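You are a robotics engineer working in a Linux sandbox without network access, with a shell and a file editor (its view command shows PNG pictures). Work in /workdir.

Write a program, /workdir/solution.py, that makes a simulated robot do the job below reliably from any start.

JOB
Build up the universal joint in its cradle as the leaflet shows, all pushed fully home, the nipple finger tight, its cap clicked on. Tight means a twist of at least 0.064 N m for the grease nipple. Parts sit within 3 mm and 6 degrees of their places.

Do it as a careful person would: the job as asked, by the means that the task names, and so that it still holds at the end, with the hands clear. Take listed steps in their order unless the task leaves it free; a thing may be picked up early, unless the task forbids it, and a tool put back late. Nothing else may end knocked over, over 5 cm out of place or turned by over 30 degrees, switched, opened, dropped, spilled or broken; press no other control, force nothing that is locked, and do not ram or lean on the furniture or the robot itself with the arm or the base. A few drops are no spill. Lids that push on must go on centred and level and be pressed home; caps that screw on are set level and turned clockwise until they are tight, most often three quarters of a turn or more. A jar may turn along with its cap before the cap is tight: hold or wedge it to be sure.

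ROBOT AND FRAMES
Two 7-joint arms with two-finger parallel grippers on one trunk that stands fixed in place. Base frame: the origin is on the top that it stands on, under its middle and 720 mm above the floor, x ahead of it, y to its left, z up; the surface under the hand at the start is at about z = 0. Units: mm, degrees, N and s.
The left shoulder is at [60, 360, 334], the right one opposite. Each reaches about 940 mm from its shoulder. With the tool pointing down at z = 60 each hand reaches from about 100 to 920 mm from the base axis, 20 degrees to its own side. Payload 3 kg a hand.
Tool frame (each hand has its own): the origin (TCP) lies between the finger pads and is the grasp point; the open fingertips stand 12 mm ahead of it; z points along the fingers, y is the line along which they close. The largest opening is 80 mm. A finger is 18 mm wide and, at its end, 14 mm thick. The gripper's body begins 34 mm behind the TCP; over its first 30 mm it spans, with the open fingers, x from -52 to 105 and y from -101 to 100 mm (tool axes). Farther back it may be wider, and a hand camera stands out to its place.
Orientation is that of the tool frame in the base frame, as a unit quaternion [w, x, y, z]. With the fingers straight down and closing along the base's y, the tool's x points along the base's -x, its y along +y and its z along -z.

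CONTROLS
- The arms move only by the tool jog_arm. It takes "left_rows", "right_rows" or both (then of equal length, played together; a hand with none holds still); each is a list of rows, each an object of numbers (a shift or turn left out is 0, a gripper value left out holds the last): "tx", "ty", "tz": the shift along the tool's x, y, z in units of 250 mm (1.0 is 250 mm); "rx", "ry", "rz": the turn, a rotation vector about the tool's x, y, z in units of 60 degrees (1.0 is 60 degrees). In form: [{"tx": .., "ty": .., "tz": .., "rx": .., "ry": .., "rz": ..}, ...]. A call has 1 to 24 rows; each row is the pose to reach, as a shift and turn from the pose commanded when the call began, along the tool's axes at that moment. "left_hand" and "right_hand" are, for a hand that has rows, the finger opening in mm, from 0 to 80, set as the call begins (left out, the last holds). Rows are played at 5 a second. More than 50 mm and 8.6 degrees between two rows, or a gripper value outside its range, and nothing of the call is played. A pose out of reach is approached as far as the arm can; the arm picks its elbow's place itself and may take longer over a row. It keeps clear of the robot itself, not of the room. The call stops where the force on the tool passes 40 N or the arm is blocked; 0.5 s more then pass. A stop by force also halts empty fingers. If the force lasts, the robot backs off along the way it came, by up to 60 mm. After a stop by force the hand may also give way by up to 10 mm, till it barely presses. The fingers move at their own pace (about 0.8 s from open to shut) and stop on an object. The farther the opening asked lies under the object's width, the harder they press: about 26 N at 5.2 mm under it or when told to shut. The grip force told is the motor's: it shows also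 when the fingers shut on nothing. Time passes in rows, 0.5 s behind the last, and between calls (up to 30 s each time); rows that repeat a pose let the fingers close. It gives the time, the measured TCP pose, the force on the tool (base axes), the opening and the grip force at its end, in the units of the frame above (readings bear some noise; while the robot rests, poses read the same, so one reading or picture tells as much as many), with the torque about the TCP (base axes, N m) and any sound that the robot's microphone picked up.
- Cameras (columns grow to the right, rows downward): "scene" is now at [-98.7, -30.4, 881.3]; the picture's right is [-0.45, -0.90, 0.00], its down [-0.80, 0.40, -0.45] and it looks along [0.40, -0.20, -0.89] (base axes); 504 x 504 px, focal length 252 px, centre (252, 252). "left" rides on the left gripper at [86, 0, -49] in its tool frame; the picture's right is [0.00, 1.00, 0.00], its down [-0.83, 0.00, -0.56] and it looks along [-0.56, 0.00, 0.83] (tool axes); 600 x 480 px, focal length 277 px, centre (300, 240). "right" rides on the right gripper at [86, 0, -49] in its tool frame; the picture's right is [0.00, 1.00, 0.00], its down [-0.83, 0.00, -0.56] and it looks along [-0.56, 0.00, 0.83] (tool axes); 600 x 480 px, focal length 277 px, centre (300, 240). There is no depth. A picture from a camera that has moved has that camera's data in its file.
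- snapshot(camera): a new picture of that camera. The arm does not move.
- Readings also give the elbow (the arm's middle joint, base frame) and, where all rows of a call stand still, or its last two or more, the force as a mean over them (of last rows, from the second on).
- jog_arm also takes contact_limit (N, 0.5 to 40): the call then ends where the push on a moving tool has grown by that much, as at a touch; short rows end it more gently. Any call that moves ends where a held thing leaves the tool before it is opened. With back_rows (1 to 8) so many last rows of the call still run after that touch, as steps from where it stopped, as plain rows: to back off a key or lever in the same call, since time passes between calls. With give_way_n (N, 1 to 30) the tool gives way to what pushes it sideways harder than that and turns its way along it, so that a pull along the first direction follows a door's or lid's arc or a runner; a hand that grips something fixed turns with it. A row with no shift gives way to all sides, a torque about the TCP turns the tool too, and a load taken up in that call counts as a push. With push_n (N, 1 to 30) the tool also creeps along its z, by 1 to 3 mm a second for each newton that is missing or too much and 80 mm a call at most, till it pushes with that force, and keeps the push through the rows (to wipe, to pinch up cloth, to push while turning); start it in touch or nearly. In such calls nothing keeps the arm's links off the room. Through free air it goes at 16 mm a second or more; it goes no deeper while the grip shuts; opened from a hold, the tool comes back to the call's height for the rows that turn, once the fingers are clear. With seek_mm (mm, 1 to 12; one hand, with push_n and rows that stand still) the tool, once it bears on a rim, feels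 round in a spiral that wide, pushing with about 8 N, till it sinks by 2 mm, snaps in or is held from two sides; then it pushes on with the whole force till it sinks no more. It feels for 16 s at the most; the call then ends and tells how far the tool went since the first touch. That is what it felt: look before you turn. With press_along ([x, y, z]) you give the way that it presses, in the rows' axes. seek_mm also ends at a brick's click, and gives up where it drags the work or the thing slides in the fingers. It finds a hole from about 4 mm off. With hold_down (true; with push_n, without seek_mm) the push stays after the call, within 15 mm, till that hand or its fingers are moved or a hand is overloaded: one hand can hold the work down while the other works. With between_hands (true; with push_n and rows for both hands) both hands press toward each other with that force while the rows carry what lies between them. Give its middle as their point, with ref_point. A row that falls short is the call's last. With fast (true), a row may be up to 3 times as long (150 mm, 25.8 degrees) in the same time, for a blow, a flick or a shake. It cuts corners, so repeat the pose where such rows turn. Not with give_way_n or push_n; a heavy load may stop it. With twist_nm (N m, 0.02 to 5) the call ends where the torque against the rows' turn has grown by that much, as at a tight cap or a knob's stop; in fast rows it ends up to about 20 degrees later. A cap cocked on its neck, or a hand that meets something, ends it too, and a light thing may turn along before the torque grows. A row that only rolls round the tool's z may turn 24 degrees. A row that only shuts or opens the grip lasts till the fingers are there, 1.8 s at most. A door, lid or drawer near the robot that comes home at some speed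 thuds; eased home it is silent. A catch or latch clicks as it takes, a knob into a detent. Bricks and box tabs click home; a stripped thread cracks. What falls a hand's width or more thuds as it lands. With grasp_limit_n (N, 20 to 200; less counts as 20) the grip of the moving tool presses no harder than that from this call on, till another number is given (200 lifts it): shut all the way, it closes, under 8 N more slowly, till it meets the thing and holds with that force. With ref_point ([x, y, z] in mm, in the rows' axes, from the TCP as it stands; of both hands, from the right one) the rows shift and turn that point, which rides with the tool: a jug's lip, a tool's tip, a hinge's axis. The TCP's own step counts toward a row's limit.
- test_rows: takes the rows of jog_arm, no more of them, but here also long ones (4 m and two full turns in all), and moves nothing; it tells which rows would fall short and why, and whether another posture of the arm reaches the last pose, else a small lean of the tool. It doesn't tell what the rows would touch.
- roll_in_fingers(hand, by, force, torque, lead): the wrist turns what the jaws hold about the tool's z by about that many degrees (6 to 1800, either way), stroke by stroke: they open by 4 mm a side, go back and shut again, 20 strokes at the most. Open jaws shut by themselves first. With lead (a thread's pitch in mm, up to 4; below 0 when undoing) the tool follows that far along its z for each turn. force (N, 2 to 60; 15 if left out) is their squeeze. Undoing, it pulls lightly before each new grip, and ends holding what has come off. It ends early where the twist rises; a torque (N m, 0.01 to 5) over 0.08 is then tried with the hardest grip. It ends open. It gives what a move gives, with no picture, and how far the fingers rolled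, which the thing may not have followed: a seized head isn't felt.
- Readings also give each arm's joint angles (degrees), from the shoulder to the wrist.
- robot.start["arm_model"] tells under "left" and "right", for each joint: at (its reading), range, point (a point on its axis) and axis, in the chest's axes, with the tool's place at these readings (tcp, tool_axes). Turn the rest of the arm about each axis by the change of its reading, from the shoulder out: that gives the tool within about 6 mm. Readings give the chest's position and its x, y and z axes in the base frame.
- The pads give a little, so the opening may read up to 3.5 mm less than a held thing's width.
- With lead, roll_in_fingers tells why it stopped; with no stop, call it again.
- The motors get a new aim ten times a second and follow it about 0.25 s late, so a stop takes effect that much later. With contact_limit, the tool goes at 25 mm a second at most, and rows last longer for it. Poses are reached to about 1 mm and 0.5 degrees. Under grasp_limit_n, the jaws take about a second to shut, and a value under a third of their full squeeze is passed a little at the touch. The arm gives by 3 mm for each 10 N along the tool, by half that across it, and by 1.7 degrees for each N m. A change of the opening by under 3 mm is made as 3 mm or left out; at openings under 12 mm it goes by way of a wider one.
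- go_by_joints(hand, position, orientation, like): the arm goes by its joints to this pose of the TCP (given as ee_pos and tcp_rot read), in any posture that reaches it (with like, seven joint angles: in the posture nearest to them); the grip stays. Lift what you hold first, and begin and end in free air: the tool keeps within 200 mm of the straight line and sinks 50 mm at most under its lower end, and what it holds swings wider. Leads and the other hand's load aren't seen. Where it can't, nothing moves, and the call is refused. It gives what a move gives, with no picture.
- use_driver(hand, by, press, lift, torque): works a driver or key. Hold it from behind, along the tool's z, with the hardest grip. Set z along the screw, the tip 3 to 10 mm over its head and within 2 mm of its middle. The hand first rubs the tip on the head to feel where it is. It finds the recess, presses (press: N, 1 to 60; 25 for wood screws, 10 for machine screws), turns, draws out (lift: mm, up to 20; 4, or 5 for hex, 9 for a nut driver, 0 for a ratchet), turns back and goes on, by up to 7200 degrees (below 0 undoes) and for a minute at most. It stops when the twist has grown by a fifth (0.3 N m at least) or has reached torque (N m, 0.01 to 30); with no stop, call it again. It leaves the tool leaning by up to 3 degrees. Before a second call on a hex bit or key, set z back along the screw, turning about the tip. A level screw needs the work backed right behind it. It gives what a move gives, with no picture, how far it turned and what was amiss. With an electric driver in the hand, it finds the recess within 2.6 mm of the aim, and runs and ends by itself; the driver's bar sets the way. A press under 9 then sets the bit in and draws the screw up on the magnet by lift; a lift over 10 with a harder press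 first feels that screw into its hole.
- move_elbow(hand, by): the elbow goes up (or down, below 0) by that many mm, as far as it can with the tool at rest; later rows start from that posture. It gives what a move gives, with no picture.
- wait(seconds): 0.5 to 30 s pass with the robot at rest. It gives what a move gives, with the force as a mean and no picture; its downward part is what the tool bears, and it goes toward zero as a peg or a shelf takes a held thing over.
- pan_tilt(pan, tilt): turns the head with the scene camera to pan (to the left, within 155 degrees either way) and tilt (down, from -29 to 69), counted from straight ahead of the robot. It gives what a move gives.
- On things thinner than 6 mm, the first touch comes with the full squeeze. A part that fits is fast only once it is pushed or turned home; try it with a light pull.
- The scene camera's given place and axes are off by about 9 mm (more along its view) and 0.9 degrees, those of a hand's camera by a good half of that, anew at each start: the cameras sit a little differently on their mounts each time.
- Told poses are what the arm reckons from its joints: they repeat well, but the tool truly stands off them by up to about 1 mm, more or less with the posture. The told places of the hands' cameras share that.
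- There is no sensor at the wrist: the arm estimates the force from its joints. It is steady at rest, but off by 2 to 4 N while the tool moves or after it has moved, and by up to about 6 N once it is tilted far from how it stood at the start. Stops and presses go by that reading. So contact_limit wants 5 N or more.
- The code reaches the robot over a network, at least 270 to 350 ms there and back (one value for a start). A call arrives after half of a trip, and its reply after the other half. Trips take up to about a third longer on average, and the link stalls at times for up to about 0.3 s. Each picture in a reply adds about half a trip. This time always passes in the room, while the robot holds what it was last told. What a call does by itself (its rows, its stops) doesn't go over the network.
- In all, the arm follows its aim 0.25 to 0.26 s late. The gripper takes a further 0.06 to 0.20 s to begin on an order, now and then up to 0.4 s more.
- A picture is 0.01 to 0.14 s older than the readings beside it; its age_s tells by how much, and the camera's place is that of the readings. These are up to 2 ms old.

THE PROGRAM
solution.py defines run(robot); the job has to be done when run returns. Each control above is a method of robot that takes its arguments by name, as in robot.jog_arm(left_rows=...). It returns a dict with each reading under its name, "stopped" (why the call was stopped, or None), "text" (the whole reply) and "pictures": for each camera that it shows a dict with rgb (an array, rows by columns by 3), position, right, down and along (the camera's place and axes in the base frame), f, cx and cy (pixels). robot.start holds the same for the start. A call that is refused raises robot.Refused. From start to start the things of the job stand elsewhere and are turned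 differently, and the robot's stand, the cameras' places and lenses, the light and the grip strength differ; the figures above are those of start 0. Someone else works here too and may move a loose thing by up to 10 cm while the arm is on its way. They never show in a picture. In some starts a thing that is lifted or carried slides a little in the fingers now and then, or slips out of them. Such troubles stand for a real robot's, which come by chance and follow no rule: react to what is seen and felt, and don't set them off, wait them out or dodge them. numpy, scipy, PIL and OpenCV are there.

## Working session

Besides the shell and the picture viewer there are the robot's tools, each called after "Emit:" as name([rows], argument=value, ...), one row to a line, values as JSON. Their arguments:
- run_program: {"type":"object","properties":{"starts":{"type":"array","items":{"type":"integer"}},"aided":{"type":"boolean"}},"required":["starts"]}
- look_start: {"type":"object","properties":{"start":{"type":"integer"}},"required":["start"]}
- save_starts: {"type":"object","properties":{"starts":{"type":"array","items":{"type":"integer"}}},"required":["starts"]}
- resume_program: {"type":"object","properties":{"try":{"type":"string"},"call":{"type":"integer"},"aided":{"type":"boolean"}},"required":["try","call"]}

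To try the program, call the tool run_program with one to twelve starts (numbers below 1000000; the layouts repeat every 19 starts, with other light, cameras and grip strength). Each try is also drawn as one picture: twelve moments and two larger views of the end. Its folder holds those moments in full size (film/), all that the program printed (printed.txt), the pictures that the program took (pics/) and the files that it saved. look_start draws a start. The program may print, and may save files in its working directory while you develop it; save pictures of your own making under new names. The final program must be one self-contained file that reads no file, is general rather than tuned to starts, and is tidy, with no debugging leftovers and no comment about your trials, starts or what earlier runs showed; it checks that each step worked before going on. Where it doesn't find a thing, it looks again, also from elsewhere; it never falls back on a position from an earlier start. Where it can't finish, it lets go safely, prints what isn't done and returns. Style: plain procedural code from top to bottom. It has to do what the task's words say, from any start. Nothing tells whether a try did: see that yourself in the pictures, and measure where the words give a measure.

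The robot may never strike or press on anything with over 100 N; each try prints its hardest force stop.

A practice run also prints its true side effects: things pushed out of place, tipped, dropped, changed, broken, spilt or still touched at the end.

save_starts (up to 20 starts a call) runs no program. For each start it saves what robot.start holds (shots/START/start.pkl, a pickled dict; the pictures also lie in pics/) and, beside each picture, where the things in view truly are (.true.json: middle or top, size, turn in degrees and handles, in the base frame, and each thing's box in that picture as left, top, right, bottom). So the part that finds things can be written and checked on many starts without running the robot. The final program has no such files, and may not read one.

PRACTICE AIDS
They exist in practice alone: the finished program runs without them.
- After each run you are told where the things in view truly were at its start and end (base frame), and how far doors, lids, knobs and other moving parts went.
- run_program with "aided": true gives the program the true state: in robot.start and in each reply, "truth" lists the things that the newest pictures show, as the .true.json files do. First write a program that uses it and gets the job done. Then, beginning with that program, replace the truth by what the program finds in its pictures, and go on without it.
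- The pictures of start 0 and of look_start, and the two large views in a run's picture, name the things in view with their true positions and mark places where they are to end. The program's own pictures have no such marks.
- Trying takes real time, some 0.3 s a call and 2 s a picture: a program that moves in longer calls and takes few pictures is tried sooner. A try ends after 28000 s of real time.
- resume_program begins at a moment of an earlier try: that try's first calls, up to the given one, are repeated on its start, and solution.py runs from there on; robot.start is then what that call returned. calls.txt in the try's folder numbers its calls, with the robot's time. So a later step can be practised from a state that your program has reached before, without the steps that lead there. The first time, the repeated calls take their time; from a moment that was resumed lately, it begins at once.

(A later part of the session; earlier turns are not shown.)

```bash
cd /workdir; ls runs; cat runs/017_start3/printed.txt | cut -c1-220 | head -150
```

```text
002_start0
003_start0
004_start0
005_start0
006_start0
007_start0
008_start4
009_start4
010_start0
011_start0
012_start0
013_start0
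014_start0
015_start0
017_start3
spot_kit [ 322. -186.   94.] 0.0 0.15682505 0.32822388
   begin left merit 0.69 at [ 382.6 -131.   225.1] z [-0.56  0.   -0.83] x [-0.83  0.    0.56]
   goq right 3.2 [287.8, -298.5, 646.1] F [1.1, 0.8, -1.2] op 80.0 0.0 J [14, -45, 0, 110, 0, 115, 0] [-1, 0, 0, 0, 0, 0, 0]  
   goq left 5.5 [386.2, -186.1, 275.0] F [-1.1, -0.3, -0.9] op 80.0 0.0 J [48, 32, 3, 82, 24, 89, 46] [-1, 0, 1, 0, -1, 0, 0]  
   jog left 7.0 [386.2, -186.0, 275.0] F [-0.2, -0.5, -1.4] op 80.0 0.0 J [48, 32, 3, 82, 24, 89, 46]   
   jog left 8.8 [386.2, -186.0, 275.0] F [-0.2, -0.6, -1.4] op 80.0 0.2 J [48, 32, 3, 82, 24, 89, 46]   
   jog left 10.9 [382.9, -131.0, 225.6] F [-0.8, -0.6, -1.7] op 80.0 0.1 J [46, 26, 3, 98, 24, 81, 40]   
   jog left 13.2 [382.8, -131.2, 225.5] F [-0.7, -0.5, -1.7] op 54.9 0.1 J [47, 26, 3, 98, 24, 81, 40]   
   jog left 15.3 [426.2, -185.8, 205.2] F [0.5, 0.0, 0.5] op 54.9 0.0 J [46, 41, 3, 77, 23, 86, 43]   
   jog left 17.6 [426.3, -185.6, 204.8] F [0.1, 1.0, -0.3] op 19.9 0.0 J [46, 41, 3, 77, 23, 86, 43]   
   jog left 19.5 [379.9, -205.9, 190.1] F [-1.1, 0.0, -2.9] op 19.9 0.0 J [49, 39, 5, 82, 24, 81, 45]   
   jog left 21.7 [380.0, -205.8, 190.1] F [-1.1, 0.1, -2.8] op 69.9 0.1 J [49, 39, 5, 82, 24, 81, 45]   
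   mount left [-2.64 -1.27 -2.83  0.59 -0.3  -0.09  0.    0.    0.    0.    0.    0.  ]
   mount left [-2.07 -1.97 -2.61  0.16 -0.57  0.03  2.29  0.29  0.6  -0.04  0.03  0.02]
   calibrated left [ 330.29 -185.71   94.6 ] [-0.04  0.03  0.02] [0.89 0.86 0.86 0.86]
   begin right merit 0.69 at [ 382.7 -100.4  225.7] z [-0.48 -0.28 -0.83] x [-0.72 -0.41  0.56]
   goq left 26.8 [571.1, 113.1, 339.5] F [-0.4, -1.1, -1.7] op 69.9 0.1 J [21, 9, 1, 104, 12, 78, 17] [1, 0, -1, 0, 0, 0, 0]  
   goq left 29.4 [503.6, 437.5, 432.3] F [-0.2, -1.8, -1.4] op 69.9 0.0 J [-9, -20, 0, 125, 0, 75, -10] [1, 0, 0, 0, 0, 0, 0]  
   goq right 31.6 [385.6, -153.4, 275.7] F [-1.3, -0.2, -1.2] op 80.0 0.1 J [20, -2, 12, 128, 1, 88, 1] [1, 0, -1, 0, 0, 0, 0]  
   jog right 33.1 [385.9, -153.3, 275.4] F [-0.8, 0.5, -1.0] op 80.0 0.1 J [20, -3, 12, 128, 2, 88, 1]   
   jog right 35.0 [385.9, -153.3, 275.3] F [-0.7, 0.6, -1.0] op 80.0 0.0 J [20, -3, 12, 128, 2, 88, 1]   
   jog right 37.0 [382.9, -100.1, 225.3] F [-0.1, -0.6, -0.8] op 80.0 0.0 J [22, 6, 15, 126, 3, 82, 6]   
   jog right 39.3 [383.2, -100.1, 225.6] F [0.2, -0.9, -1.3] op 54.9 0.1 J [22, 6, 15, 126, 3, 82, 6]   
   jog right 41.4 [427.1, -156.2, 205.5] F [0.7, 0.9, -1.7] op 54.9 0.0 J [18, 9, 11, 126, -2, 80, 0]   
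   jog right 43.6 [427.0, -156.0, 205.5] F [0.7, 0.9, -1.7] op 19.9 0.1 J [19, 9, 11, 126, -2, 80, 1]   
   jog right 45.5 [381.4, -176.7, 190.5] F [0.4, 1.1, -1.4] op 19.9 0.0 J [18, 3, 11, 136, 0, 75, 0]   
   jog right 47.7 [381.5, -176.6, 190.5] F [0.4, 1.0, -1.4] op 69.5 0.1 J [18, 3, 11, 136, 0, 75, 0]   
   mount right [-1.28  1.9  -0.07  0.31  0.12  0.33  0.    0.    0.    0.    0.    0.  ]
   mount right [-1.08  1.22  0.17 -0.13 -0.    0.33  1.97  1.5  -0.48 -0.05  0.02 -0.04]
   calibrated right [ 329.26 -187.21   94.12] [-0.09  0.05 -0.02] [0.87 0.85 0.87 0.85]
   share dust ring 
 [[1.3  1.35 1.37 1.36]
 [1.3  1.35 1.37 1.36]
 [1.3  1.35 1.38 1.36]
 [1.3  1.36 1.38 1.36]]
STEP dust ring [-1. -0. -0.] kit 47.7 calls 31
  plan dust ring left 1 1.3
   begin left merit 0.98 at [428.3 -38.3  56.5] z [-0. -0. -1.] x [ 0.  1. -0.]
   goq right 54.2 [411.3, -215.3, 435.8] F [1.2, 1.8, -1.9] op 69.5 0.1 J [15, -21, 7, 123, 0, 95, 0] [-2, 0, 2, 0, 0, 0, -1]  
   goq right 56.0 [287.6, -298.8, 646.0] F [1.0, 0.9, -0.3] op 69.5 0.1 J [14, -45, 1, 110, 0, 115, -1] [-1, 0, 1, 0, 0, 0, -1]  
   goq left 58.0 [684.7, 88.2, 439.9] F [-0.7, 0.2, -0.2] op 69.9 0.1 J [17, 5, 7, 109, -2, 33, -40] [-8, 0, 9, 0, -2, 0, 1]  
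   goq left 60.7 [428.8, -38.1, 116.2] F [-0.2, 1.5, -0.4] op 69.9 0.0 J [48, 19, 0, 129, 0, 32, -43] [-2, 0, 2, 0, -1, 0, 1]  
   jog left 62.7 [428.3, -38.5, 117.3] F [-1.5, -0.9, -1.8] op 18.4 0.0 J [48, 19, 0, 129, 1, 32, -43]   
   jog left 64.5 [428.3, -38.5, 117.3] F [-1.4, -0.8, -1.9] op 18.4 0.1 J [48, 19, 0, 129, 1, 32, -43]   
   resting v9 dust ring [429.73 -36.76  32.76] [ 1.47  1.58 -0.03] [ 1.   -0.    0.01] 0.99
   jog left 66.5 [428.6, -36.2, 81.4] F [-0.3, 1.5, -1.1] op 18.4 0.1 J [47, 24, 0, 129, 0, 27, -43]   
   jog left 67.7 [429.6, -36.5, 80.2] F [-0.4, 1.7, -2.1] op 18.4 0.1 J [48, 24, -1, 129, -1, 27, -42]   
   jog left 68.9 [429.4, -36.5, 80.2] F [-0.9, -0.4, -1.9] op 18.4 0.0 J [48, 24, 0, 129, 0, 26, -43]   
   jog left 71.3 [429.5, -38.0, 56.6] F [0.5, -0.1, 0.0] op 18.4 0.0 J [47, 27, 0, 128, 0, 24, -43]   
   jog left 72.6 [429.5, -38.0, 56.7] F [0.4, -0.1, 0.1] op 18.4 0.0 J [47, 27, 0, 128, 0, 24, -43]   
   jog left 73.8 [430.2, -35.9, 56.4] F [-0.8, -1.0, -2.1] op 18.4 0.2 J [47, 27, 0, 128, 0, 24, -43]   
   jog left 75.0 [428.8, -36.7, 56.5] F [-1.9, -0.2, -0.3] op 18.4 0.0 J [48, 27, 0, 128, -1, 25, -43]   
   jog left 76.2 [429.3, -36.6, 56.6] F [0.2, 0.0, -1.2] op 18.4 0.1 J [48, 27, -1, 128, -1, 24, -42]   
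   jog left 78.4 [429.6, -36.8, 56.3] F [0.6, 0.7, -1.9] op 4.6 43.9 J [48, 27, -1, 128, -1, 24, -42]   
   jog left 80.6 [429.4, -36.6, 101.2] F [-0.9, 1.0, -1.9] op 4.6 44.1 J [47, 21, 0, 130, -1, 29, -42]   
STEP dust ring [-1. -0. -0.] left 80.6 calls 49
   begin left merit 0.92 at [ 258.4 -187.1  117.7] z [-0.01 -0.   -1.  ] x [ 0. -1.  0.]
   goq left 82.6 [451.1, -110.6, 167.3] F [-0.8, 1.3, -2.9] op 4.6 44.2 J [40, 20, 10, 121, -7, 30, -81] [-1, 0, 1, 0, -1, 0, 0]  
   goq left 84.6 [466.3, -174.2, 248.1] F [0.1, -0.2, -1.5] op 4.6 43.9 J [34, 19, 19, 113, -12, 30, -120] [-1, 0, 1, 0, -1, 0, 0]  
   goq left 86.7 [477.2, -223.0, 344.2] F [0.6, -1.0, -1.7] op 4.6 44.1 J [28, 19, 29, 105, -18, 30, -160] [-1, 0, 1, 0, 0, 0, 0]  
   goq left 88.4 [258.2, -187.2, 157.5] F [0.2, 1.5, -2.8] op 4.2 43.6 J [33, 25, 38, 119, -21, 43, -186] [-2, 1, 2, 0, -1, 1, 1]  
   jog left 90.0 [259.3, -187.0, 157.9] F [0.2, 1.7, -2.7] op 4.0 44.0 J [33, 25, 38, 119, -21, 43, -186]   
   held v10 dust ring [-1.05  0.    4.53] [-0. -0.  0.] SLID 1.0
   cross v10 [ 330.71 -185.11   93.66] [ 0.01 -0.04  0.12] 0.8
   jog left 92.4 [257.5, -186.0, 122.2] F [0.8, -0.9, -0.5] op 4.0 43.6 J [35, 28, 35, 120, -26, 39, -182]   
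   jog left 93.6 [260.8, -185.6, 122.2] F [-2.4, -1.1, -2.4] op 4.0 43.8 J [35, 28, 35, 120, -26, 39, -183]   
   jog left 94.8 [259.6, -186.7, 121.6] F [0.7, -0.8, -3.1] op 4.0 44.3 J [35, 29, 35, 119, -26, 40, -183]   
   jog left 96.0 [260.3, -186.2, 121.5] F [0.8, -1.1, -2.0] op 4.0 44.0 J [35, 29, 35, 119, -26, 39, -183]   
   jog left 97.2 [260.3, -186.3, 122.3] F [-0.5, -1.3, -2.7] op 4.0 43.4 J [35, 29, 35, 119, -25, 40, -183]   
   cross v11 [ 331.   -184.9    93.81] [ 0.05 -0.05  0.14] 0.69
   held v11 dust ring [ 0.03 -0.    0.06] [ 0.  0. -0.]  1.0
   jog left 99.0 [261.3, -185.7, 122.0] F [-2.5, -0.6, -1.7] op 4.0 44.0 J [35, 29, 35, 120, -25, 40, -183]   
   jog left 102.5 [275.2, -186.0, 122.0] F [-1.3, 1.7, -1.9] op 4.0 44.2 J [34, 29, 35, 118, -26, 40, -184]   
   taken to 55.81 
   jog left 104.5 [275.1, -186.0, 122.0] F [-2.2, 0.7, -1.9] op 12.0 0.1 J [34, 29, 35, 118, -26, 40, -184]   
   jog left 106.3 [275.6, -185.8, 166.9] F [-1.0, 0.1, -2.5] op 12.0 0.1 J [32, 24, 37, 118, -21, 44, -187]   
   cross v12 [ 330.99 -185.09   93.7 ] [ 0.02 -0.01 -0.17] 0.78
   seated v12 dust ring 55.5 tilt 0.5 0.98
STEP dust ring [-1. -0. -0.] cross 106.3 calls 67
   begin left merit 0.97 at [ 258.4 -184.9   97.2] z [ 0.  0. -1.] x [-1.  0. -0.]
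   goq left 109.2 [286.6, -194.8, 172.9] F [-1.6, -0.5, -2.0] op 12.0 0.2 J [38, 23, 31, 117, -17, 42, -150] [1, 0, -1, 0, 1, 0, 0]  
   goq left 111.8 [296.5, -203.6, 180.3] F [-0.5, 1.5, 0.5] op 12.0 0.1 J [41, 22, 27, 116, -15, 40, -112] [0, 0, 0, 0, 0, 0, 0]  
   goq left 113.7 [307.0, -213.5, 189.9] F [-1.5, 0.6, -0.9] op 12.0 0.1 J [47, 22, 21, 115, -12, 39, -74] [1, 0, -1, 0, 1, 0, 0]  
   goq left 115.6 [317.8, -222.8, 203.1] F [-0.9, -1.6, -1.9] op 12.0 0.1 J [50, 21, 17, 114, -10, 37, -36] [0, 0, 0, 0, 0, 0, 0]  
   goq left 117.5 [329.4, -233.0, 218.4] F [0.0, 0.6, -2.0] op 12.0 0.1 J [55, 20, 11, 113, -7, 36, 1] [1, 0, -1, 0, 1, 0, 0]  
   goq left 119.4 [340.6, -242.4, 237.3] F [-0.1, 0.7, -4.0] op 12.0 0.1 J [60, 19, 5, 112, -4, 34, 39] [2, 0, -2, 0, 1, 0, 0]  
   goq left 121.2 [258.2, -184.8, 137.0] F [0.6, 0.9, -0.6] op 12.0 0.0 J [68, 22, 2, 121, -2, 38, 71] [1, 0, -1, 0, 0, 0, 0]  
   jog left 122.7 [258.4, -184.9, 137.1] F [0.6, 1.0, -0.6] op 25.1 0.0 J [68, 22, 2, 121, -1, 38, 71]   
   cross v13 [ 330.43 -185.22   94.36] [-0.01 -0.05 -0.18] 0.92
   jog left 125.8 [258.1, -185.0, 98.2] F [0.0, 0.0, -1.7] op 25.1 0.2 J [68, 26, 2, 121, -2, 33, 71]   
   jog left 127.0 [258.1, -185.0, 98.3] F [-0.1, 0.1, -1.8] op 25.1 0.1 J [68, 26, 2, 121, -2, 33, 71]   
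   jog left 128.3 [257.3, -185.0, 97.8] F [-1.5, -1.1, -1.3] op 25.1 0.1 J [68, 26, 2, 121, -1, 33, 71]   
   jog left 129.5 [258.2, -185.2, 97.5] F [-2.1, 2.1, -1.2] op 25.1 0.1 J [68, 26, 2, 121, -2, 33, 71]   
   jog left 130.7 [257.7, -185.1, 97.6] F [-0.4, 0.7, -3.2] op 25.1 0.1 J [68, 26, 2, 121, -2, 33, 71]   
   jog left 133.5 [283.1, -185.1, 97.7] F [-3.2, -0.8, -1.8] op 25.1 0.1 J [66, 27, 2, 119, -1, 34, 68]   
   jog left 135.9 [286.1, -185.2, 97.9] F [-8.3, -1.5, 0.1] op 25.1 0.2 J [66, 27, 2, 119, -1, 34, 68]   
   pushed to 33.23 [-8.3 -1.5  0.1]
   jog left 137.1 [281.9, -185.3, 97.8] F [-1.5, -1.8, -0.2] op 25.1 0.1 J [66, 27, 2, 119, -1, 34, 68]   
   jog left 138.9 [282.1, -184.8, 142.6] F [-2.5, -1.8, -3.0] op 25.1 0.0 J [66, 22, 2, 119, -1, 39, 68]   
   cross v14 [ 330.8  -185.51   94.15] [-0.   -0.04 -0.22] 0.85
   seated v14 dust ring 34.11 tilt 0.5 0.88
STEP dust ring [1. 0. 0.] kit 138.9 calls 87
  plan dust ring left 1 1.36
   begin left merit 0.98 at [371.8 -36.6  56.6] z [-0. -0. -1.] x [ 0.  1. -0.]
   goq left 142.1 [422.2, -188.1, 248.5] F [-1.0, 0.3, -1.6] op 25.1 0.1 J [55, 16, 2, 116, -2, 30, 26] [-1, 0, 1, 0, 0, 0, 0]  
   goq left 144.1 [551.1, -140.1, 373.5] F [-0.4, -1.0, -2.8] op 25.1 0.1 J [42, 11, 4, 112, -3, 21, -16] [-4, 0, 4, 0, -2, 0, 1]  
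   goq left 145.9 [371.3, -36.4, 116.2] F [0.2, -1.3, -2.4] op 25.1 0.0 J [54, 14, -2, 137, 1, 28, -39] [0, 0, 0, 0, 0, 0, 0]  
   jog left 147.4 [372.7, -37.1, 116.6] F [-0.5, -0.4, -1.1] op 18.1 0.0 J [54, 14, -2, 136, 2, 29, -39]   
   jog left 149.2 [372.7, -37.2, 116.7] F [-0.6, -0.5, -1.0] op 18.1 0.0 J [54, 14, -2, 136, 2, 29, -39]   
   resting v15 dust ring [371.92 -37.12  32.83] [ 0.12 -0.5  -0.05] [ 1. -0. -0.] 0.97
   jog left 151.2 [372.4, -37.1, 81.1] F [-1.9, 0.4, -1.1] op 18.1 0.1 J [53, 20, -1, 136, 2, 25, -39]   
   jog left 152.4 [372.6, -37.3, 80.0] F [-1.1, 0.2, -0.1] op 18.1 0.1 J [53, 20, -1, 136, 2, 24, -40]   
   jog left 153.6 [371.5, -36.8, 81.0] F [-2.5, 0.6, -1.7] op 18.1 0.0 J [53, 20, -1, 136, 2, 24, -39]   
   jog left 154.8 [372.2, -37.2, 80.4] F [-0.5, -0.8, -1.7] op 18.1 0.0 J [53, 20, -1, 136, 2, 24, -40]   
   jog left 157.3 [372.6, -37.2, 56.0] F [-0.6, -1.7, -1.0] op 18.1 0.1 J [53, 23, -1, 135, 2, 22, -40]   
   jog left 158.5 [372.6, -37.3, 56.1] F [-0.4, -1.7, -0.9] op 18.1 0.1 J [53, 23, -1, 135, 2, 22, -40]   
   jog left 159.7 [371.4, -36.8, 56.3] F [0.0, -1.0, -1.5] op 18.1 0.0 J [53, 23, -1, 136, 2, 21, -40]   
   jog left 160.9 [372.6, -37.4, 57.2] F [0.7, -1.9, -2.0] op 18.1 0.1 J [53, 23, -1, 135, 2, 22, -40]   
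   jog left 162.1 [371.5, -37.2, 56.4] F [-1.6, -2.3, -1.1] op 18.1 0.0 J [53, 23, -1, 135, 2, 21, -39]   
   jog left 164.3 [371.7, -37.1, 56.4] F [-1.9, -1.2, -1.5] op 4.6 43.9 J [53, 23, -1, 136, 1, 21, -39]   
   jog left 166.3 [371.1, -36.4, 101.1] F [0.4, -0.4, -4.4] op 4.6 44.6 J [53, 16, -1, 137, 1, 27, -39]   
STEP dust ring [1. 0. 0.] left 166.3 calls 105
   begin left merit 0.97 at [ 401.7 -185.8  117.8] z [ 0. -0. -1.] x [ 0.  1. -0.]
   goq left 168.1 [528.2, -137.6, 277.3] F [-2.3, -0.5, -1.8] op 4.6 44.4 J [48, 17, -1, 113, 0, 26, -42] [1, 0, -1, 0, 1, 0, -1]  
   goq left 169.9 [640.3, -154.7, 511.5] F [1.0, -0.9, -2.7] op 4.6 44.4 J [43, 17, -2, 90, -1, 24, -43] [2, 0, -2, 0, 2, 0, -1]  
   goq left 172.3 [401.9, -185.6, 158.0] F [-1.0, 0.4, -0.1] op 4.6 44.2 J [56, 28, 3, 106, -2, 46, -30] [-2, 0, 2, 0, -1, 0, 1]  
   jog left 174.6 [401.2, -185.5, 158.2] F [-1.5, 0.0, -2.6] op 4.6 43.9 J [55, 28, 3, 106, -2, 45, -31]   
   held v16 dust ring [-0.64  0.   -0.11] [ 0.  0. -0.]  1.0
   cross v16 [ 331.   -185.65   94.25] [-0.01 -0.01 -0.25] 0.77
   jog left 177.2 [404.2, -185.3, 117.7] F [-1.8, 1.6, 2.7] op 4.6 44.2 J [55, 32, 3, 106, -2, 41, -31]   
   jog left 178.4 [401.8, -185.7, 117.8] F [-0.1, 0.2, 0.4] op 4.6 44.5 J [55, 32, 3, 106, -2, 41, -31]   
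   cross v17 [ 331.11 -185.68   94.01] [ 0.03 -0.07 -0.34] 0.69
   held v17 dust ring [-0.03  0.   -0.01] [ 0.  0. -0.]  1.0
   jog left 180.2 [401.5, -185.6, 117.7] F [2.0, -0.2, 2.6] op 4.4 44.0 J [55, 32, 3, 106, -2, 41, -31]   
   jog left 181.4 [401.0, -185.8, 117.8] F [3.6, -0.3, 2.6] op 4.4 43.8 J [55, 32, 3, 106, -3, 41, -30]   
   jog left 182.7 [400.8, -185.7, 117.9] F [3.9, -0.4, 2.5] op 4.4 44.1 J [55, 32, 3, 106, -3, 41, -30]   
   jog left 183.9 [400.7, -185.6, 117.9] F [3.8, -0.3, 2.5] op 4.4 43.8 J [55, 32, 3, 106, -3, 41, -30]   
   jog left 186.6 [393.8, -184.9, 118.0] F [2.5, 0.8, 1.8] op 4.6 43.8 J [56, 32, 3, 108, -3, 41, -30]  {'stopped in row 9 (left hand)': "the force on the tool changed by as much as was asked; 
   taken to 62.89 
   jog left 188.0 [404.0, -185.5, 116.0] F [-4.5, 0.8, 1.5] op 4.6 44.3 J [55, 33, 3, 106, -3, 41, -31]   
   jog left 189.2 [403.1, -185.6, 117.6] F [0.6, 0.6, 5.1] op 4.6 44.0 J [55, 32, 3, 106, -3, 41, -30]   
   jog left 190.4 [402.7, -185.3, 117.8] F [4.0, -1.8, 2.9] op 4.4 44.4 J [55, 32, 3, 106, -3, 42, -30]   
   jog left 191.6 [402.1, -184.8, 117.7] F [2.6, -1.8, 2.3] op 4.4 43.9 J [55, 32, 3, 106, -3, 41, -30]   
   jog left 192.8 [402.1, -184.9, 117.7] F [2.9, 0.9, 4.6] op 4.4 44.0 J [55, 32, 3, 106, -3, 41, -30]   
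   cross v18 [ 330.01 -185.4    94.06] [ 0.01 -0.05  0.  ] 0.67
   held v18 dust ring [ 0.01  0.   -0.  ] [ 0.  0. -0.]  1.0
   jog left 194.7 [400.7, -185.1, 117.8] F [5.5, 0.4, 4.3] op 4.4 43.8 J [55, 32, 3, 106, -2, 41, -30]   
   jog left 195.9 [400.2, -185.0, 117.9] F [5.0, -0.6, 3.5] op 4.4 43.5 J [55, 32, 3, 106, -3, 41, -30]   
   jog left 197.1 [400.0, -184.8, 117.9] F [5.1, -0.9, 3.3] op 4.4 43.7 J [55, 32, 3, 107, -3, 41, -30]   
   jog left 198.9 [395.5, -184.1, 117.8] F [0.1, 0.6, -0.6] op 4.6 44.2 J [55, 32, 3, 107, -3, 41, -30]  {'stopped in row 5 (left hand)': "the force on the tool changed by as much as was asked; 
```

View /workdir/start0/pics/000_scene.png

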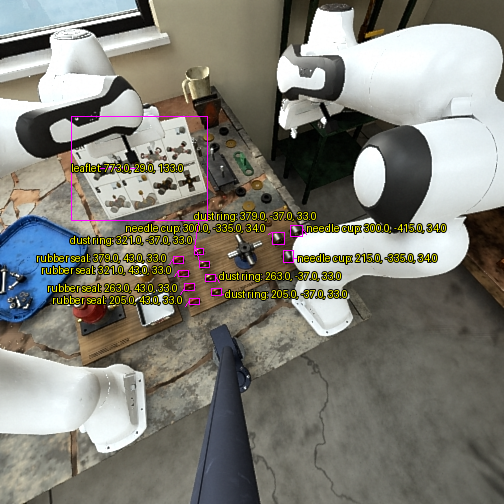

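```bash
cd /workdir; for r in 004_start0 005_start0 006_start0 007_start0; do echo "=== $r"; ls runs/$r | head -30 | tr '\n' ' '; echo; cut -c1-260 runs/$r/printed.txt | head -60; done
```

```text
=== 004_start0
calls.txt cup_above.pkl cup_after.pkl cup_at.pkl cup_grip.pkl cup_high.pkl cup_home.pkl cup_pre.pkl film film.png pics printed.txt ring_above.pkl ring_after.pkl ring_at.pkl ring_grip.pkl ring_high.pkl ring_home.pkl ring_pre.pkl seal_above.pkl seal_after.pkl seal_at.pkl seal_grip.pkl seal_high.pkl seal_home.pkl seal_pre.pkl solution.py 
down 11.6 [204.9, -36.4, 36.6] e [0. 0. 0.] F [-0.3, -1.1, 1.5] M [0.17, -0.21, 0.02] op 56.0 0.0 J [53, 20, 13, 149, -22, 12, 86]
grip 0 14.6 [205.5, -36.9, 38.0] e [-0.2 -0.1  0.1] F [-0.6, -3.7, 1.7] M [0.23, -0.15, 0.08] op 35.0 26.4 J [52, 20, 13, 149, -22, 12, 86]
[('dust ring', [205.0, -37.0, 34.0], -90.0, 90)]
lift 16.9 [205.0, -35.9, 143.5] e [-0.1 -0.   0.1] F [0.0, -0.8, -2.2] M [0.04, -0.03, -0.25] op 35.0 26.2 J [44, 0, 26, 152, 0, 28, 70]
[('dust ring', [208.0, -185.0, 135.0], -90.0, 90)]
pre 20.7 [207.2, -185.3, 98.2] e [-0.2 -0.   0.1] F [0.0, 0.3, -0.3] M [0.13, -0.1, -0.08] op 35.0 25.8 J [53, 26, 22, 124, -17, 33, 87]
[('dust ring', [207.0, -185.0, 94.0], -90.0, 90)]
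s=60.5 23.6 [219.9, -185.6, 98.3] e [-0.2 -0.   0.1] F [-0.6, -0.3, -0.1] M [0.26, -0.36, -0.26] op 35.0 25.7 J [52, 26, 21, 123, -17, 33, 86]
       [('dust ring', [220.0, -186.0, 94.0], -90.0, 90)]
s=54.5 25.4 [225.5, -186.0, 98.2] e [-0.2 -0.   0.1] F [-0.4, -0.9, -0.6] M [0.18, -0.14, -0.03] op 35.0 25.7 J [51, 27, 21, 122, -17, 33, 85]
       [('dust ring', [225.0, -186.0, 94.0], -90.0, 90)]
s=48.5 27.3 [231.3, -185.8, 98.4] e [-0.2 -0.   0.1] F [-1.7, -2.3, 0.7] M [0.01, -0.15, 0.11] op 35.0 26.3 J [51, 27, 21, 122, -17, 33, 84]
       [('dust ring', [231.0, -185.0, 94.0], -90.0, 90)]
s=42.5 29.1 [238.2, -185.8, 98.2] e [-0.2 -0.   0.1] F [0.1, -0.8, 0.8] M [0.24, -0.23, -0.17] op 35.0 26.3 J [50, 27, 21, 122, -17, 34, 84]
       [('dust ring', [238.0, -185.0, 94.0], -90.0, 90)]
s=36.5 31.0 [243.7, -186.1, 98.0] e [-0.2 -0.   0.1] F [-1.1, -0.3, 1.4] M [0.0, -0.33, -0.08] op 35.0 25.4 J [50, 27, 21, 121, -17, 34, 83]
       [('dust ring', [243.0, -186.0, 94.0], -90.0, 90)]
s=34.5 32.4 [245.5, -185.7, 98.3] e [-0.2 -0.1  0.1] F [-1.7, -1.1, 1.0] M [-0.04, -0.37, -0.06] op 35.0 26.1 J [50, 27, 21, 121, -17, 34, 83]
       [('dust ring', [245.0, -185.0, 94.0], -90.0, 90)]
s=32.5 33.8 [246.9, -185.6, 98.3] e [-0.2 -0.   0. ] F [-4.1, -1.8, -1.3] M [0.02, -0.2, -0.04] op 35.0 25.5 J [50, 28, 21, 121, -17, 34, 83]
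       [('dust ring', [247.0, -186.0, 94.0], -90.0, 90)]
s=30.5 35.3 [247.4, -185.8, 98.3] e [-0.1 -0.   0. ] F [-7.2, -0.6, -0.3] M [0.16, -0.15, 0.04] op 35.0 25.9 J [50, 28, 21, 121, -17, 34, 82]
       [('dust ring', [247.0, -186.0, 94.0], -90.0, 90)]
open 38.2 [247.4, -185.8, 98.3] e [-0.2 -0.   0.1] F [-1.3, -1.1, -1.0] M [0.18, -0.16, 0.02] op 50.0 0.1 J [50, 28, 21, 121, -17, 34, 83]
[('dust ring', [247.0, -186.0, 94.0], -90.0, 90), ('lorry joint cross', [280.0, -186.0, 94.0], -90.0, 0), ('joint board', [300.0, -186.0, 50.0], -90.0, 0)]
down 47.2 [205.5, 43.7, 36.2] e [-0.1 -0.   0.1] F [-1.2, -0.3, 0.6] M [0.03, -0.4, -0.14] op 56.0 0.0 J [50, 14, 8, 162, -28, 4, 86]
grip 37 50.0 [205.7, 43.3, 37.4] e [-0.3 -0.1  0.1] F [0.7, -2.0, 2.7] M [0.19, 0.03, -0.13] op 37.1 0.8 J [50, 14, 9, 162, -28, 4, 86]
grip 33 52.2 [205.4, 44.4, 37.4] e [-0.3 -0.   0.1] F [1.6, 3.4, 4.5] M [0.09, 0.08, -0.3] op 34.6 4.4 J [50, 14, 9, 162, -28, 4, 85]
   EXTRA {'stops so far': '1, the hardest at 40 N', 'stopped in row 1 (left hand)': 'the force on the tool passed its limit at 40 N (the readings are from after the stop); the commanded pose is now the measured one'} stopped in row 1 (left hand): the force on 
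grip 0 53.3 [205.6, 45.9, 37.7] e [-0.5 -0.2  0. ] F [0.2, -1.7, 0.5] M [0.13, -0.17, 0.03] op 31.8 0.0 J [50, 14, 8, 162, -28, 4, 86]
[('rubber seal', [205.0, 45.0, 32.0], -90.0, 90)]
   EXTRA {'stops so far': '1, the hardest at 40 N'}
lift 55.7 [205.5, 45.9, 143.7] e [-0.1 -0.2 -0.1] F [1.4, 0.0, -0.6] M [-0.06, -0.14, -0.16] op 31.1 0.1 J [39, -13, 30, 166, 14, 26, 55]
   EXTRA {'stops so far': '1, the hardest at 40 N'}
[]
   EXTRA {'stops so far': '1, the hardest at 40 N'}
pre 59.8 [207.8, -183.6, 99.6] e [-0.  -0.2 -0. ] F [0.1, -0.9, 0.7] M [0.06, -0.08, 0.0] op 31.1 0.0 J [46, 27, 28, 124, -23, 34, 90]
[]
   EXTRA {'stops so far': '1, the hardest at 40 N'}
s=61 62.8 [219.2, -183.9, 99.5] e [-0.  -0.2 -0. ] F [-1.4, -0.4, -1.2] M [0.17, -0.31, -0.04] op 31.1 0.0 J [46, 28, 28, 123, -22, 34, 89]
       []
   EXTRA {'stops so far': '1, the hardest at 40 N'}
s=55 64.6 [226.1, -183.6, 99.8] e [-0.  -0.2 -0. ] F [-1.7, -0.2, 0.5] M [-0.06, -0.55, -0.17] op 31.1 0.1 J [45, 28, 27, 123, -22, 34, 88]
       []
   EXTRA {'stops so far': '1, the hardest at 40 N'}
s=49 66.4 [231.6, -183.8, 99.6] e [-0.  -0.2 -0. ] F [-1.2, -0.9, 1.2] M [0.0, -0.32, -0.14] op 31.1 0.1 J [45, 28, 27, 122, -22, 35, 88]
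       []
   EXTRA {'stops so far': '1, the hardest at 40 N'}
s=43 68.3 [236.1, -183.8, 99.6] e [-0.  -0.1 -0.2] F [-5.0, 0.4, 0.3] M [0.01, -0.23, -0.13] op 30.8 0.1 J [44, 28, 27, 122, -22, 35, 87]
       []
   EXTRA {'stops so far': '1, the hardest at 40 N'}
s=41 69.7 [236.2, -183.7, 99.6] e [-0.  -0.1 -0.3] F [-8.0, 0.2, 0.8] M [0.05, -0.14, -0.18] op 31.1 0.4 J [44, 28, 27, 122, -22, 35, 87]
       []
   EXTRA {'stops so far': '1, the hardest at 40 N'}
s=39 71.2 [236.4, -184.0, 99.6] e [ 0.1 -0.  -0.6] F [-11.6, 2.8, 2.1] M [0.04, -0.13, -0.21] op 30.8 0.1 J [44, 28, 27, 122, -22, 35, 87]
       []
   EXTRA {'stops so far': '1, the hardest at 40 N'}
   STOP None
s=37 72.6 [236.5, -184.1, 99.6] e [0. 0. 0.] F [-14.4, 2.6, 2.4] M [0.05, -0.12, -0.25] op 30.8 0.1 J [44, 28, 27, 122, -22, 35, 86]
       []
=== 005_start0
calls.txt film film.png pics printed.txt seal_after.pkl seal_grip32.pkl seal_grip36.pkl seal_high.pkl seal_home.pkl seal_pre.pkl solution.py 
down 46.6 [204.7, 42.8, 39.3] e [-0.2 -0.1  0.1] F [-0.2, -1.1, 0.6] M [0.18, -0.29, -0.19] op 56.0 0.1
grip 36 48.9 [204.7, 42.7, 39.5] e [-0.2 -0.1  0.1] F [-0.3, -1.9, 0.7] M [0.15, -0.24, -0.21] op 36.0 0.0
grip 32 52.0 [205.1, 42.6, 39.5] e [-0.2 -0.1  0.1] F [1.4, -0.3, 0.8] M [-0.11, -0.05, -0.2] op 32.2 2.3
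lift 54.4 [204.8, 42.8, 142.4] e [ 0.1 -0.2  0.1] F [0.0, 0.3, -2.6] M [0.0, -0.17, -0.12] op 31.8 1.6
[('rubber seal', [208.0, -186.0, 122.0], -90.0, 90)]
   EXTRA {'heard': 'thud'}
pre 58.3 [206.4, -186.1, 100.2] e [ 0.1 -0.2  0.1] F [0.3, 0.0, -0.1] M [-0.14, -0.24, -0.04] op 31.5 0.1
[]
s=67 60.7 [212.0, -186.4, 100.6] e [ 0.1 -0.2  0.1] F [-1.3, -1.4, -1.2] M [0.23, -0.24, -0.14] op 31.5 0.2
       []
s=63 62.3 [216.2, -186.4, 100.4] e [ 0.1 -0.2  0.1] F [-0.5, -0.6, 0.2] M [0.02, -0.13, -0.19] op 31.5 0.1
       []
s=59 63.9 [220.3, -186.2, 100.4] e [ 0.1 -0.2  0.1] F [-1.0, -1.7, -0.2] M [0.1, -0.27, -0.04] op 31.5 0.0
       []
s=55 65.6 [224.0, -186.5, 100.4] e [ 0.1 -0.2  0.1] F [-0.6, -1.0, 0.3] M [0.15, -0.16, -0.09] op 31.5 0.1
       []
s=51 67.2 [228.5, -186.0, 100.5] e [ 0.1 -0.2  0.1] F [-0.6, -2.0, -0.1] M [0.39, -0.15, -0.35] op 31.5 0.0
       []
s=47 68.8 [232.2, -186.4, 100.5] e [ 0.1 -0.2  0.1] F [-0.5, -0.7, -1.4] M [0.13, -0.34, 0.02] op 31.5 0.1
       []
s=43 70.5 [235.9, -186.4, 100.7] e [ 0.1 -0.2  0.1] F [-2.1, -2.2, -0.6] M [0.17, -0.32, 0.06] op 31.5 0.0
       []
s=41 71.9 [235.9, -186.4, 100.7] e [ 0.1 -0.1  0. ] F [-6.2, -1.1, -0.1] M [0.16, -0.3, 0.09] op 31.5 0.1
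       []
s=39 73.4 [236.0, -186.5, 100.6] e [ 0.2  0.1 -0.1] F [-11.3, -0.2, 0.8] M [0.18, -0.29, 0.17] op 31.5 0.0
       []
   STOP None
s=37 74.8 [236.0, -186.5, 100.7] e [0. 0. 0.] F [-14.0, -1.2, 0.7] M [0.19, -0.27, 0.18] op 31.5 0.1
       []
open 78.4 [236.0, -186.5, 100.7] e [0. 0. 0.] F [-0.2, -1.4, 0.0] M [0.13, -0.35, 0.06] op 49.3 0.1
   STOP None
[('dust ring', [247.0, -186.0, 94.0], -90.0, 90), ('lorry joint cross', [281.0, -186.0, 94.0], -90.0, 0), ('joint board', [300.0, -186.0, 50.0], -90.0, 0)]
=== 006_start0
after.pkl calls.txt end.pkl film film.png g0.pkl g24.pkl g30.pkl high.pkl on.pkl pics pre.pkl prepush.pkl printed.txt pushed.pkl released.pkl solution.py wall.pkl 
down 46.7 [205.0, 42.9, 38.5] e [-0.1 -0.  -0. ] F [0.0, -1.3, 1.2] M [0.18, -0.26, -0.15] op 56.0 0.2
grip 39 48.9 [205.1, 42.9, 38.6] e [-0.2 -0.1  0.1] F [0.2, -1.3, 1.1] M [0.18, -0.25, -0.16] op 38.8 0.1
       [('rubber seal', [205.0, 42.0, 33.0], -90.0, 90)]
grip 36 50.9 [205.1, 42.7, 38.7] e [-0.2 -0.1  0.1] F [0.7, -2.2, 2.1] M [0.12, -0.09, -0.18] op 36.0 0.7
       [('rubber seal', [205.0, 43.0, 33.0], -90.0, 90)]
grip 33 53.5 [204.9, 42.9, 39.2] e [-0.2 -0.1  0.1] F [1.1, -2.1, 1.2] M [0.29, 0.05, -0.16] op 31.5 1.1
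       [('rubber seal', [205.0, 43.0, 33.0], -90.0, 90)]
grip 30 55.5 [205.2, 43.1, 38.7] e [ 0.1 -0.3  0.1] F [0.5, -1.1, -0.4] M [0.1, -0.09, -0.21] op 30.8 3.2
       [('rubber seal', [205.0, 43.0, 32.0], -90.0, 90)]
   EXTRA {'stopped in row 2 (left hand)': 'the held thing left the tool; the commanded pose is now the measured one'} stopped in row 2 (left hand): the held thing left the tool; the commanded pose is now the measured one
grip 27 57.0 [205.1, 43.1, 38.7] e [ 0.1 -0.3  0.1] F [0.2, -1.4, 0.1] M [0.1, -0.1, -0.18] op 25.5 1.6
       [('rubber seal', [205.0, 43.0, 32.0], -90.0, 90)]
grip 24 59.2 [205.1, 43.2, 38.9] e [ 0.1 -0.3  0.1] F [1.2, -0.5, 0.1] M [0.11, -0.08, -0.03] op 23.4 3.3
       [('rubber seal', [205.0, 43.0, 32.0], -90.0, 90)]
grip 0 62.1 [205.1, 43.3, 38.9] e [ 0.2 -0.3  0.1] F [1.0, -0.6, -0.5] M [0.05, -0.07, 0.0] op 16.4 23.5
       [('rubber seal', [205.0, 43.0, 33.0], -90.0, 90)]
[('rubber seal', [205.0, 43.0, 32.0], -90.0, 90)]
down 71.5 [204.8, 42.5, 56.8] e [ 0.2 -0.3  0.1] F [-0.2, 0.9, 0.9] M [-0.17, -0.23, -0.01] op 23.4 0.1
wall 73.9 [204.8, 42.6, 56.7] e [ 0.2 -0.3  0.1] F [-0.1, 0.8, 1.0] M [-0.15, -0.21, -0.01] op 5.2 26.1
[('rubber seal', [205.0, 43.0, 32.0], -90.0, 91)]
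lift 76.3 [204.3, 42.9, 163.1] e [ 0.1 -0.2 -0. ] F [0.9, -0.7, -1.9] M [0.04, -0.13, -0.21] op 5.2 26.1
[]
pre 80.2 [207.1, -185.9, 117.8] e [ 0.2 -0.3  0.1] F [-0.6, -1.3, -1.3] M [0.27, -0.29, -0.14] op 5.2 26.2
[]
s=68 82.6 [212.3, -186.3, 117.6] e [ 0.2 -0.3  0.1] F [1.2, 0.3, -0.9] M [-0.29, -0.1, 0.05] op 5.2 25.7
       []
s=65 84.2 [215.0, -186.7, 117.8] e [ 0.2 -0.3  0.1] F [-1.8, -1.7, -1.0] M [0.32, -0.48, -0.15] op 5.2 26.1
       []
s=62 85.8 [216.2, -186.5, 117.8] e [ 0.1 -0.2 -0. ] F [-5.3, 0.2, 0.6] M [0.19, -0.44, -0.18] op 5.2 25.2
       []
s=59 87.5 [221.2, -186.4, 118.3] e [ 0.2 -0.3  0.1] F [0.0, -0.9, 1.0] M [-0.02, -0.19, -0.16] op 5.2 25.7
       []
s=56 89.1 [222.7, -186.5, 118.1] e [ 0.1 -0.2  0.1] F [-3.9, -1.1, 3.9] M [0.14, -0.25, -0.17] op 5.2 25.9
       []
s=53 90.7 [225.5, -186.2, 118.3] e [ 0.  -0.2 -0. ] F [-3.7, -1.4, 2.8] M [0.26, -0.22, -0.15] op 5.2 25.8
       []
open 93.3 [224.7, -186.7, 117.9] e [ 0.1 -0.2 -0. ] F [-5.3, -1.0, 2.4] M [0.13, 0.04, -0.19] op 11.5 0.1
[]
s=68 102.8 [212.0, -186.2, 97.5] e [ 0.2 -0.1  0. ] F [-1.3, -2.8, 0.0] M [0.18, -0.41, 0.02] op 25.5 0.1
       []
s=64 104.5 [215.8, -186.4, 97.5] e [ 0.2 -0.1  0. ] F [-0.1, 0.6, -0.3] M [0.09, -0.17, -0.09] op 25.5 0.1
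       []
s=60 106.1 [220.3, -186.3, 97.4] e [ 0.2 -0.1  0. ] F [-1.2, -1.2, -0.8] M [0.1, -0.17, -0.04] op 25.5 0.0
       []
s=56 107.8 [224.4, -186.0, 97.4] e [ 0.2 -0.1  0. ] F [-1.4, -0.9, -0.6] M [-0.06, -0.42, -0.14] op 25.5 0.0
       []
s=53 109.4 [227.0, -186.6, 97.6] e [ 0.2 -0.1  0. ] F [-1.1, -1.1, -0.9] M [-0.01, -0.38, -0.04] op 25.5 0.1
       []
s=51 110.8 [229.2, -186.6, 97.6] e [ 0.2 -0.1  0. ] F [-0.9, -1.4, -1.0] M [0.08, -0.47, 0.05] op 25.5 0.1
       []
s=49 112.3 [230.2, -186.5, 97.6] e [ 0.2 -0.1  0. ] F [-3.0, 0.9, -0.1] M [-0.06, -0.42, 0.11] op 25.5 0.6
       []
s=47 113.7 [230.3, -186.6, 97.6] e [0.2 0.  0. ] F [-7.6, 2.0, 0.7] M [-0.06, -0.41, 0.16] op 25.5 0.5
       []
[('dust ring', [247.0, -186.0, 94.0], -90.0, 90), ('rubber seal', [242.0, -186.0, 94.0], -90.0, 90), ('lorry joint cross', [281.0, -186.0, 94.0], -90.0, 0), ('joint board', [300.0, -186.0, 50.0], -90.0, 0)]
=== 007_start0
calls.txt cup_above.pkl cup_after.pkl cup_grip.pkl cup_high.pkl cup_home.pkl cup_pre.pkl film film.png nip_above.pkl nip_at.pkl pics printed.txt solution.py 
TEST right [215, -415, 40] right hand would fall short: row 1 (row 1: the arm would meet the robot's body; short by 190.0 mm and 23.0 degrees; no clear posture reaches the last pose from here; it does with the tool turned by [0.0, 30.0, 0.0] degrees about the 
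TEST right [400, -415, 40] every row is in reach ['stopped', 'text', 'every row is in reach', 'truth', 'pictures']
TEST left [215, -335, 40] left hand would fall short: row 1 (row 1: the arm would meet the other arm; short by 100.0 mm and 0.0 degrees; no clear posture reaches the last pose from here) ['stopped', 'text', 'left hand would fall short', 'truth', 'pictures']
   EXTRA {'left hand out of reach, approached as far as the arm can': 'row 9 (row 9: the arm would meet the other arm; short by 7.0 mm and 4.0 degrees)'}
   STOP None
over 124.4 [228.2, -291.7, 174.3] e [0. 0. 0.] F [0.1, -1.8, -1.2] M [0.23, -0.08, -0.09] op 56.3 0.1 J [27, 53, 62, 94, -51, 65, -51]
   EXTRA {'left hand out of reach, approached as far as the arm can': 'row 1 (row 1: the arm would meet the other arm; short by 26.0 mm and 6.0 degrees)'}
   STOP None
   EXTRA {'left hand out of reach, approached as far as the arm can': 'row 1 (row 1: the arm would meet the other arm; short by 14.0 mm and 3.0 degrees)'}
   STOP None
down 127.0 [228.2, -291.7, 174.3] e [0. 0. 0.] F [0.2, -0.7, -1.4] M [0.07, 0.02, -0.12] op 56.3 0.1 J [27, 53, 62, 94, -51, 65, -50]
grip 129.7 [228.2, -291.7, 174.2] e [0. 0. 0.] F [0.2, -0.5, -1.4] M [0.06, 0.02, -0.11] op 0.0 16.0
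[]
   EXTRA {'left hand out of reach, approached as far as the arm can': 'row 1 (row 1: the arm would meet the other arm; short by 12.0 mm and 7.0 degrees)'}
   STOP None
lift 131.2 [228.2, -291.7, 174.2] e [0. 0. 0.] F [0.5, -0.7, -1.2] M [0.07, 0.04, -0.11] op 0.0 16.0
   EXTRA {'left hand out of reach, approached as far as the arm can': 'row 1 (row 1: the arm would meet the other arm; short by 13.0 mm and 7.0 degrees)'}
   STOP None
   EXTRA {'left hand out of reach, approached as far as the arm can': 'row 1 (row 1: the arm would meet the other arm; short by 6.0 mm and 8.0 degrees)'}
   STOP None
[]
   EXTRA {'left hand out of reach, approached as far as the arm can': 'row 1 (row 1: the arm would meet the other arm; short by 7.0 mm and 8.0 degrees)'}
   STOP None
pre 134.8 [227.8, -290.1, 174.4] e [0. 0. 0.] F [0.3, -0.6, -1.0] M [0.19, -0.14, -0.16] op 0.0 16.4
[]
   EXTRA {'left hand out of reach, approached as far as the arm can': 'row 2 (row 2: the arm would meet the other arm; short by 4.0 mm and 4.0 degrees)'}
   STOP None
s=78 136.6 [227.8, -290.1, 174.4] e [0. 0. 0.] F [0.1, -0.7, -1.0] M [0.2, -0.16, -0.16] op 0.0 15.8
       []
   EXTRA {'left hand out of reach, approached as far as the arm can': 'row 2 (row 2: the arm would meet the other arm; short by 4.0 mm and 5.0 degrees)'}
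   STOP None
s=75 137.8 [227.8, -290.0, 174.4] e [0. 0. 0.] F [0.3, -0.7, -1.0] M [0.21, -0.14, -0.16] op 0.0 15.9
       []
   EXTRA {'left hand out of reach, approached as far as the arm can': 'row 2 (row 2: the arm would meet the other arm; short by 4.0 mm and 4.0 degrees)'}
   STOP None
s=72 139.0 [227.7, -290.0, 174.4] e [0. 0. 0.] F [0.3, -1.0, -0.8] M [0.31, -0.24, -0.15] op 0.0 15.8
       []
   EXTRA {'left hand out of reach, approached as far as the arm can': 'row 2 (row 2: the arm would meet the other arm; short by 4.0 mm and 5.0 degrees)'}
   STOP None
s=68 140.3 [227.8, -290.0, 174.4] e [0. 0. 0.] F [0.3, -1.0, -0.8] M [0.32, -0.24, -0.15] op 0.0 16.5
       []
   STOP None
s=64 157.0 [217.2, -192.8, 110.3] e [0. 0. 0.] F [3.0, -15.1, 16.4] M [0.22, -0.26, -0.25] op 0.0 15.7
       []
   EXTRA {'stopped in row 8 (left hand)': 'the force on the tool passed its limit at 41 N (the readings are from after the stop); the commanded pose is now the measured one'}
   STOP stopped in row 8 (left hand): the force on the tool passed its limit at 41 N (the readings are from after the stop); the commanded pose is now the measured one
s=60 159.2 [216.6, -193.2, 111.5] e [0. 0. 0.] F [-3.1, -0.3, 5.1] M [0.15, 0.05, -0.13] op 1.0 0.0
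       []
open 163.2 [217.1, -193.0, 112.4] e [0. 0. 0.] F [0.0, -1.7, -0.8] M [0.26, -0.16, -0.19] op 49.7 0.0
[('dust ring', [246.0, -184.0, 94.0], -90.0, 90), ('rubber seal', [240.0, -184.0, 94.0], -91.0, 90), ('lorry joint cross', [280.0, -184.0, 94.0], -90.0, 0), ('joint board', [300.0, -184.0, 50.0], -90.0, 0)]
down 172.2 [384.9, -336.4, 40.2] e [-0.   0.  -0.1] F [-0.1, -1.7, 1.4] M [0.27, -0.06, 0.0] op 33.6 0.1 J [49, 67, 27, 61, -29, 58, 77]
```

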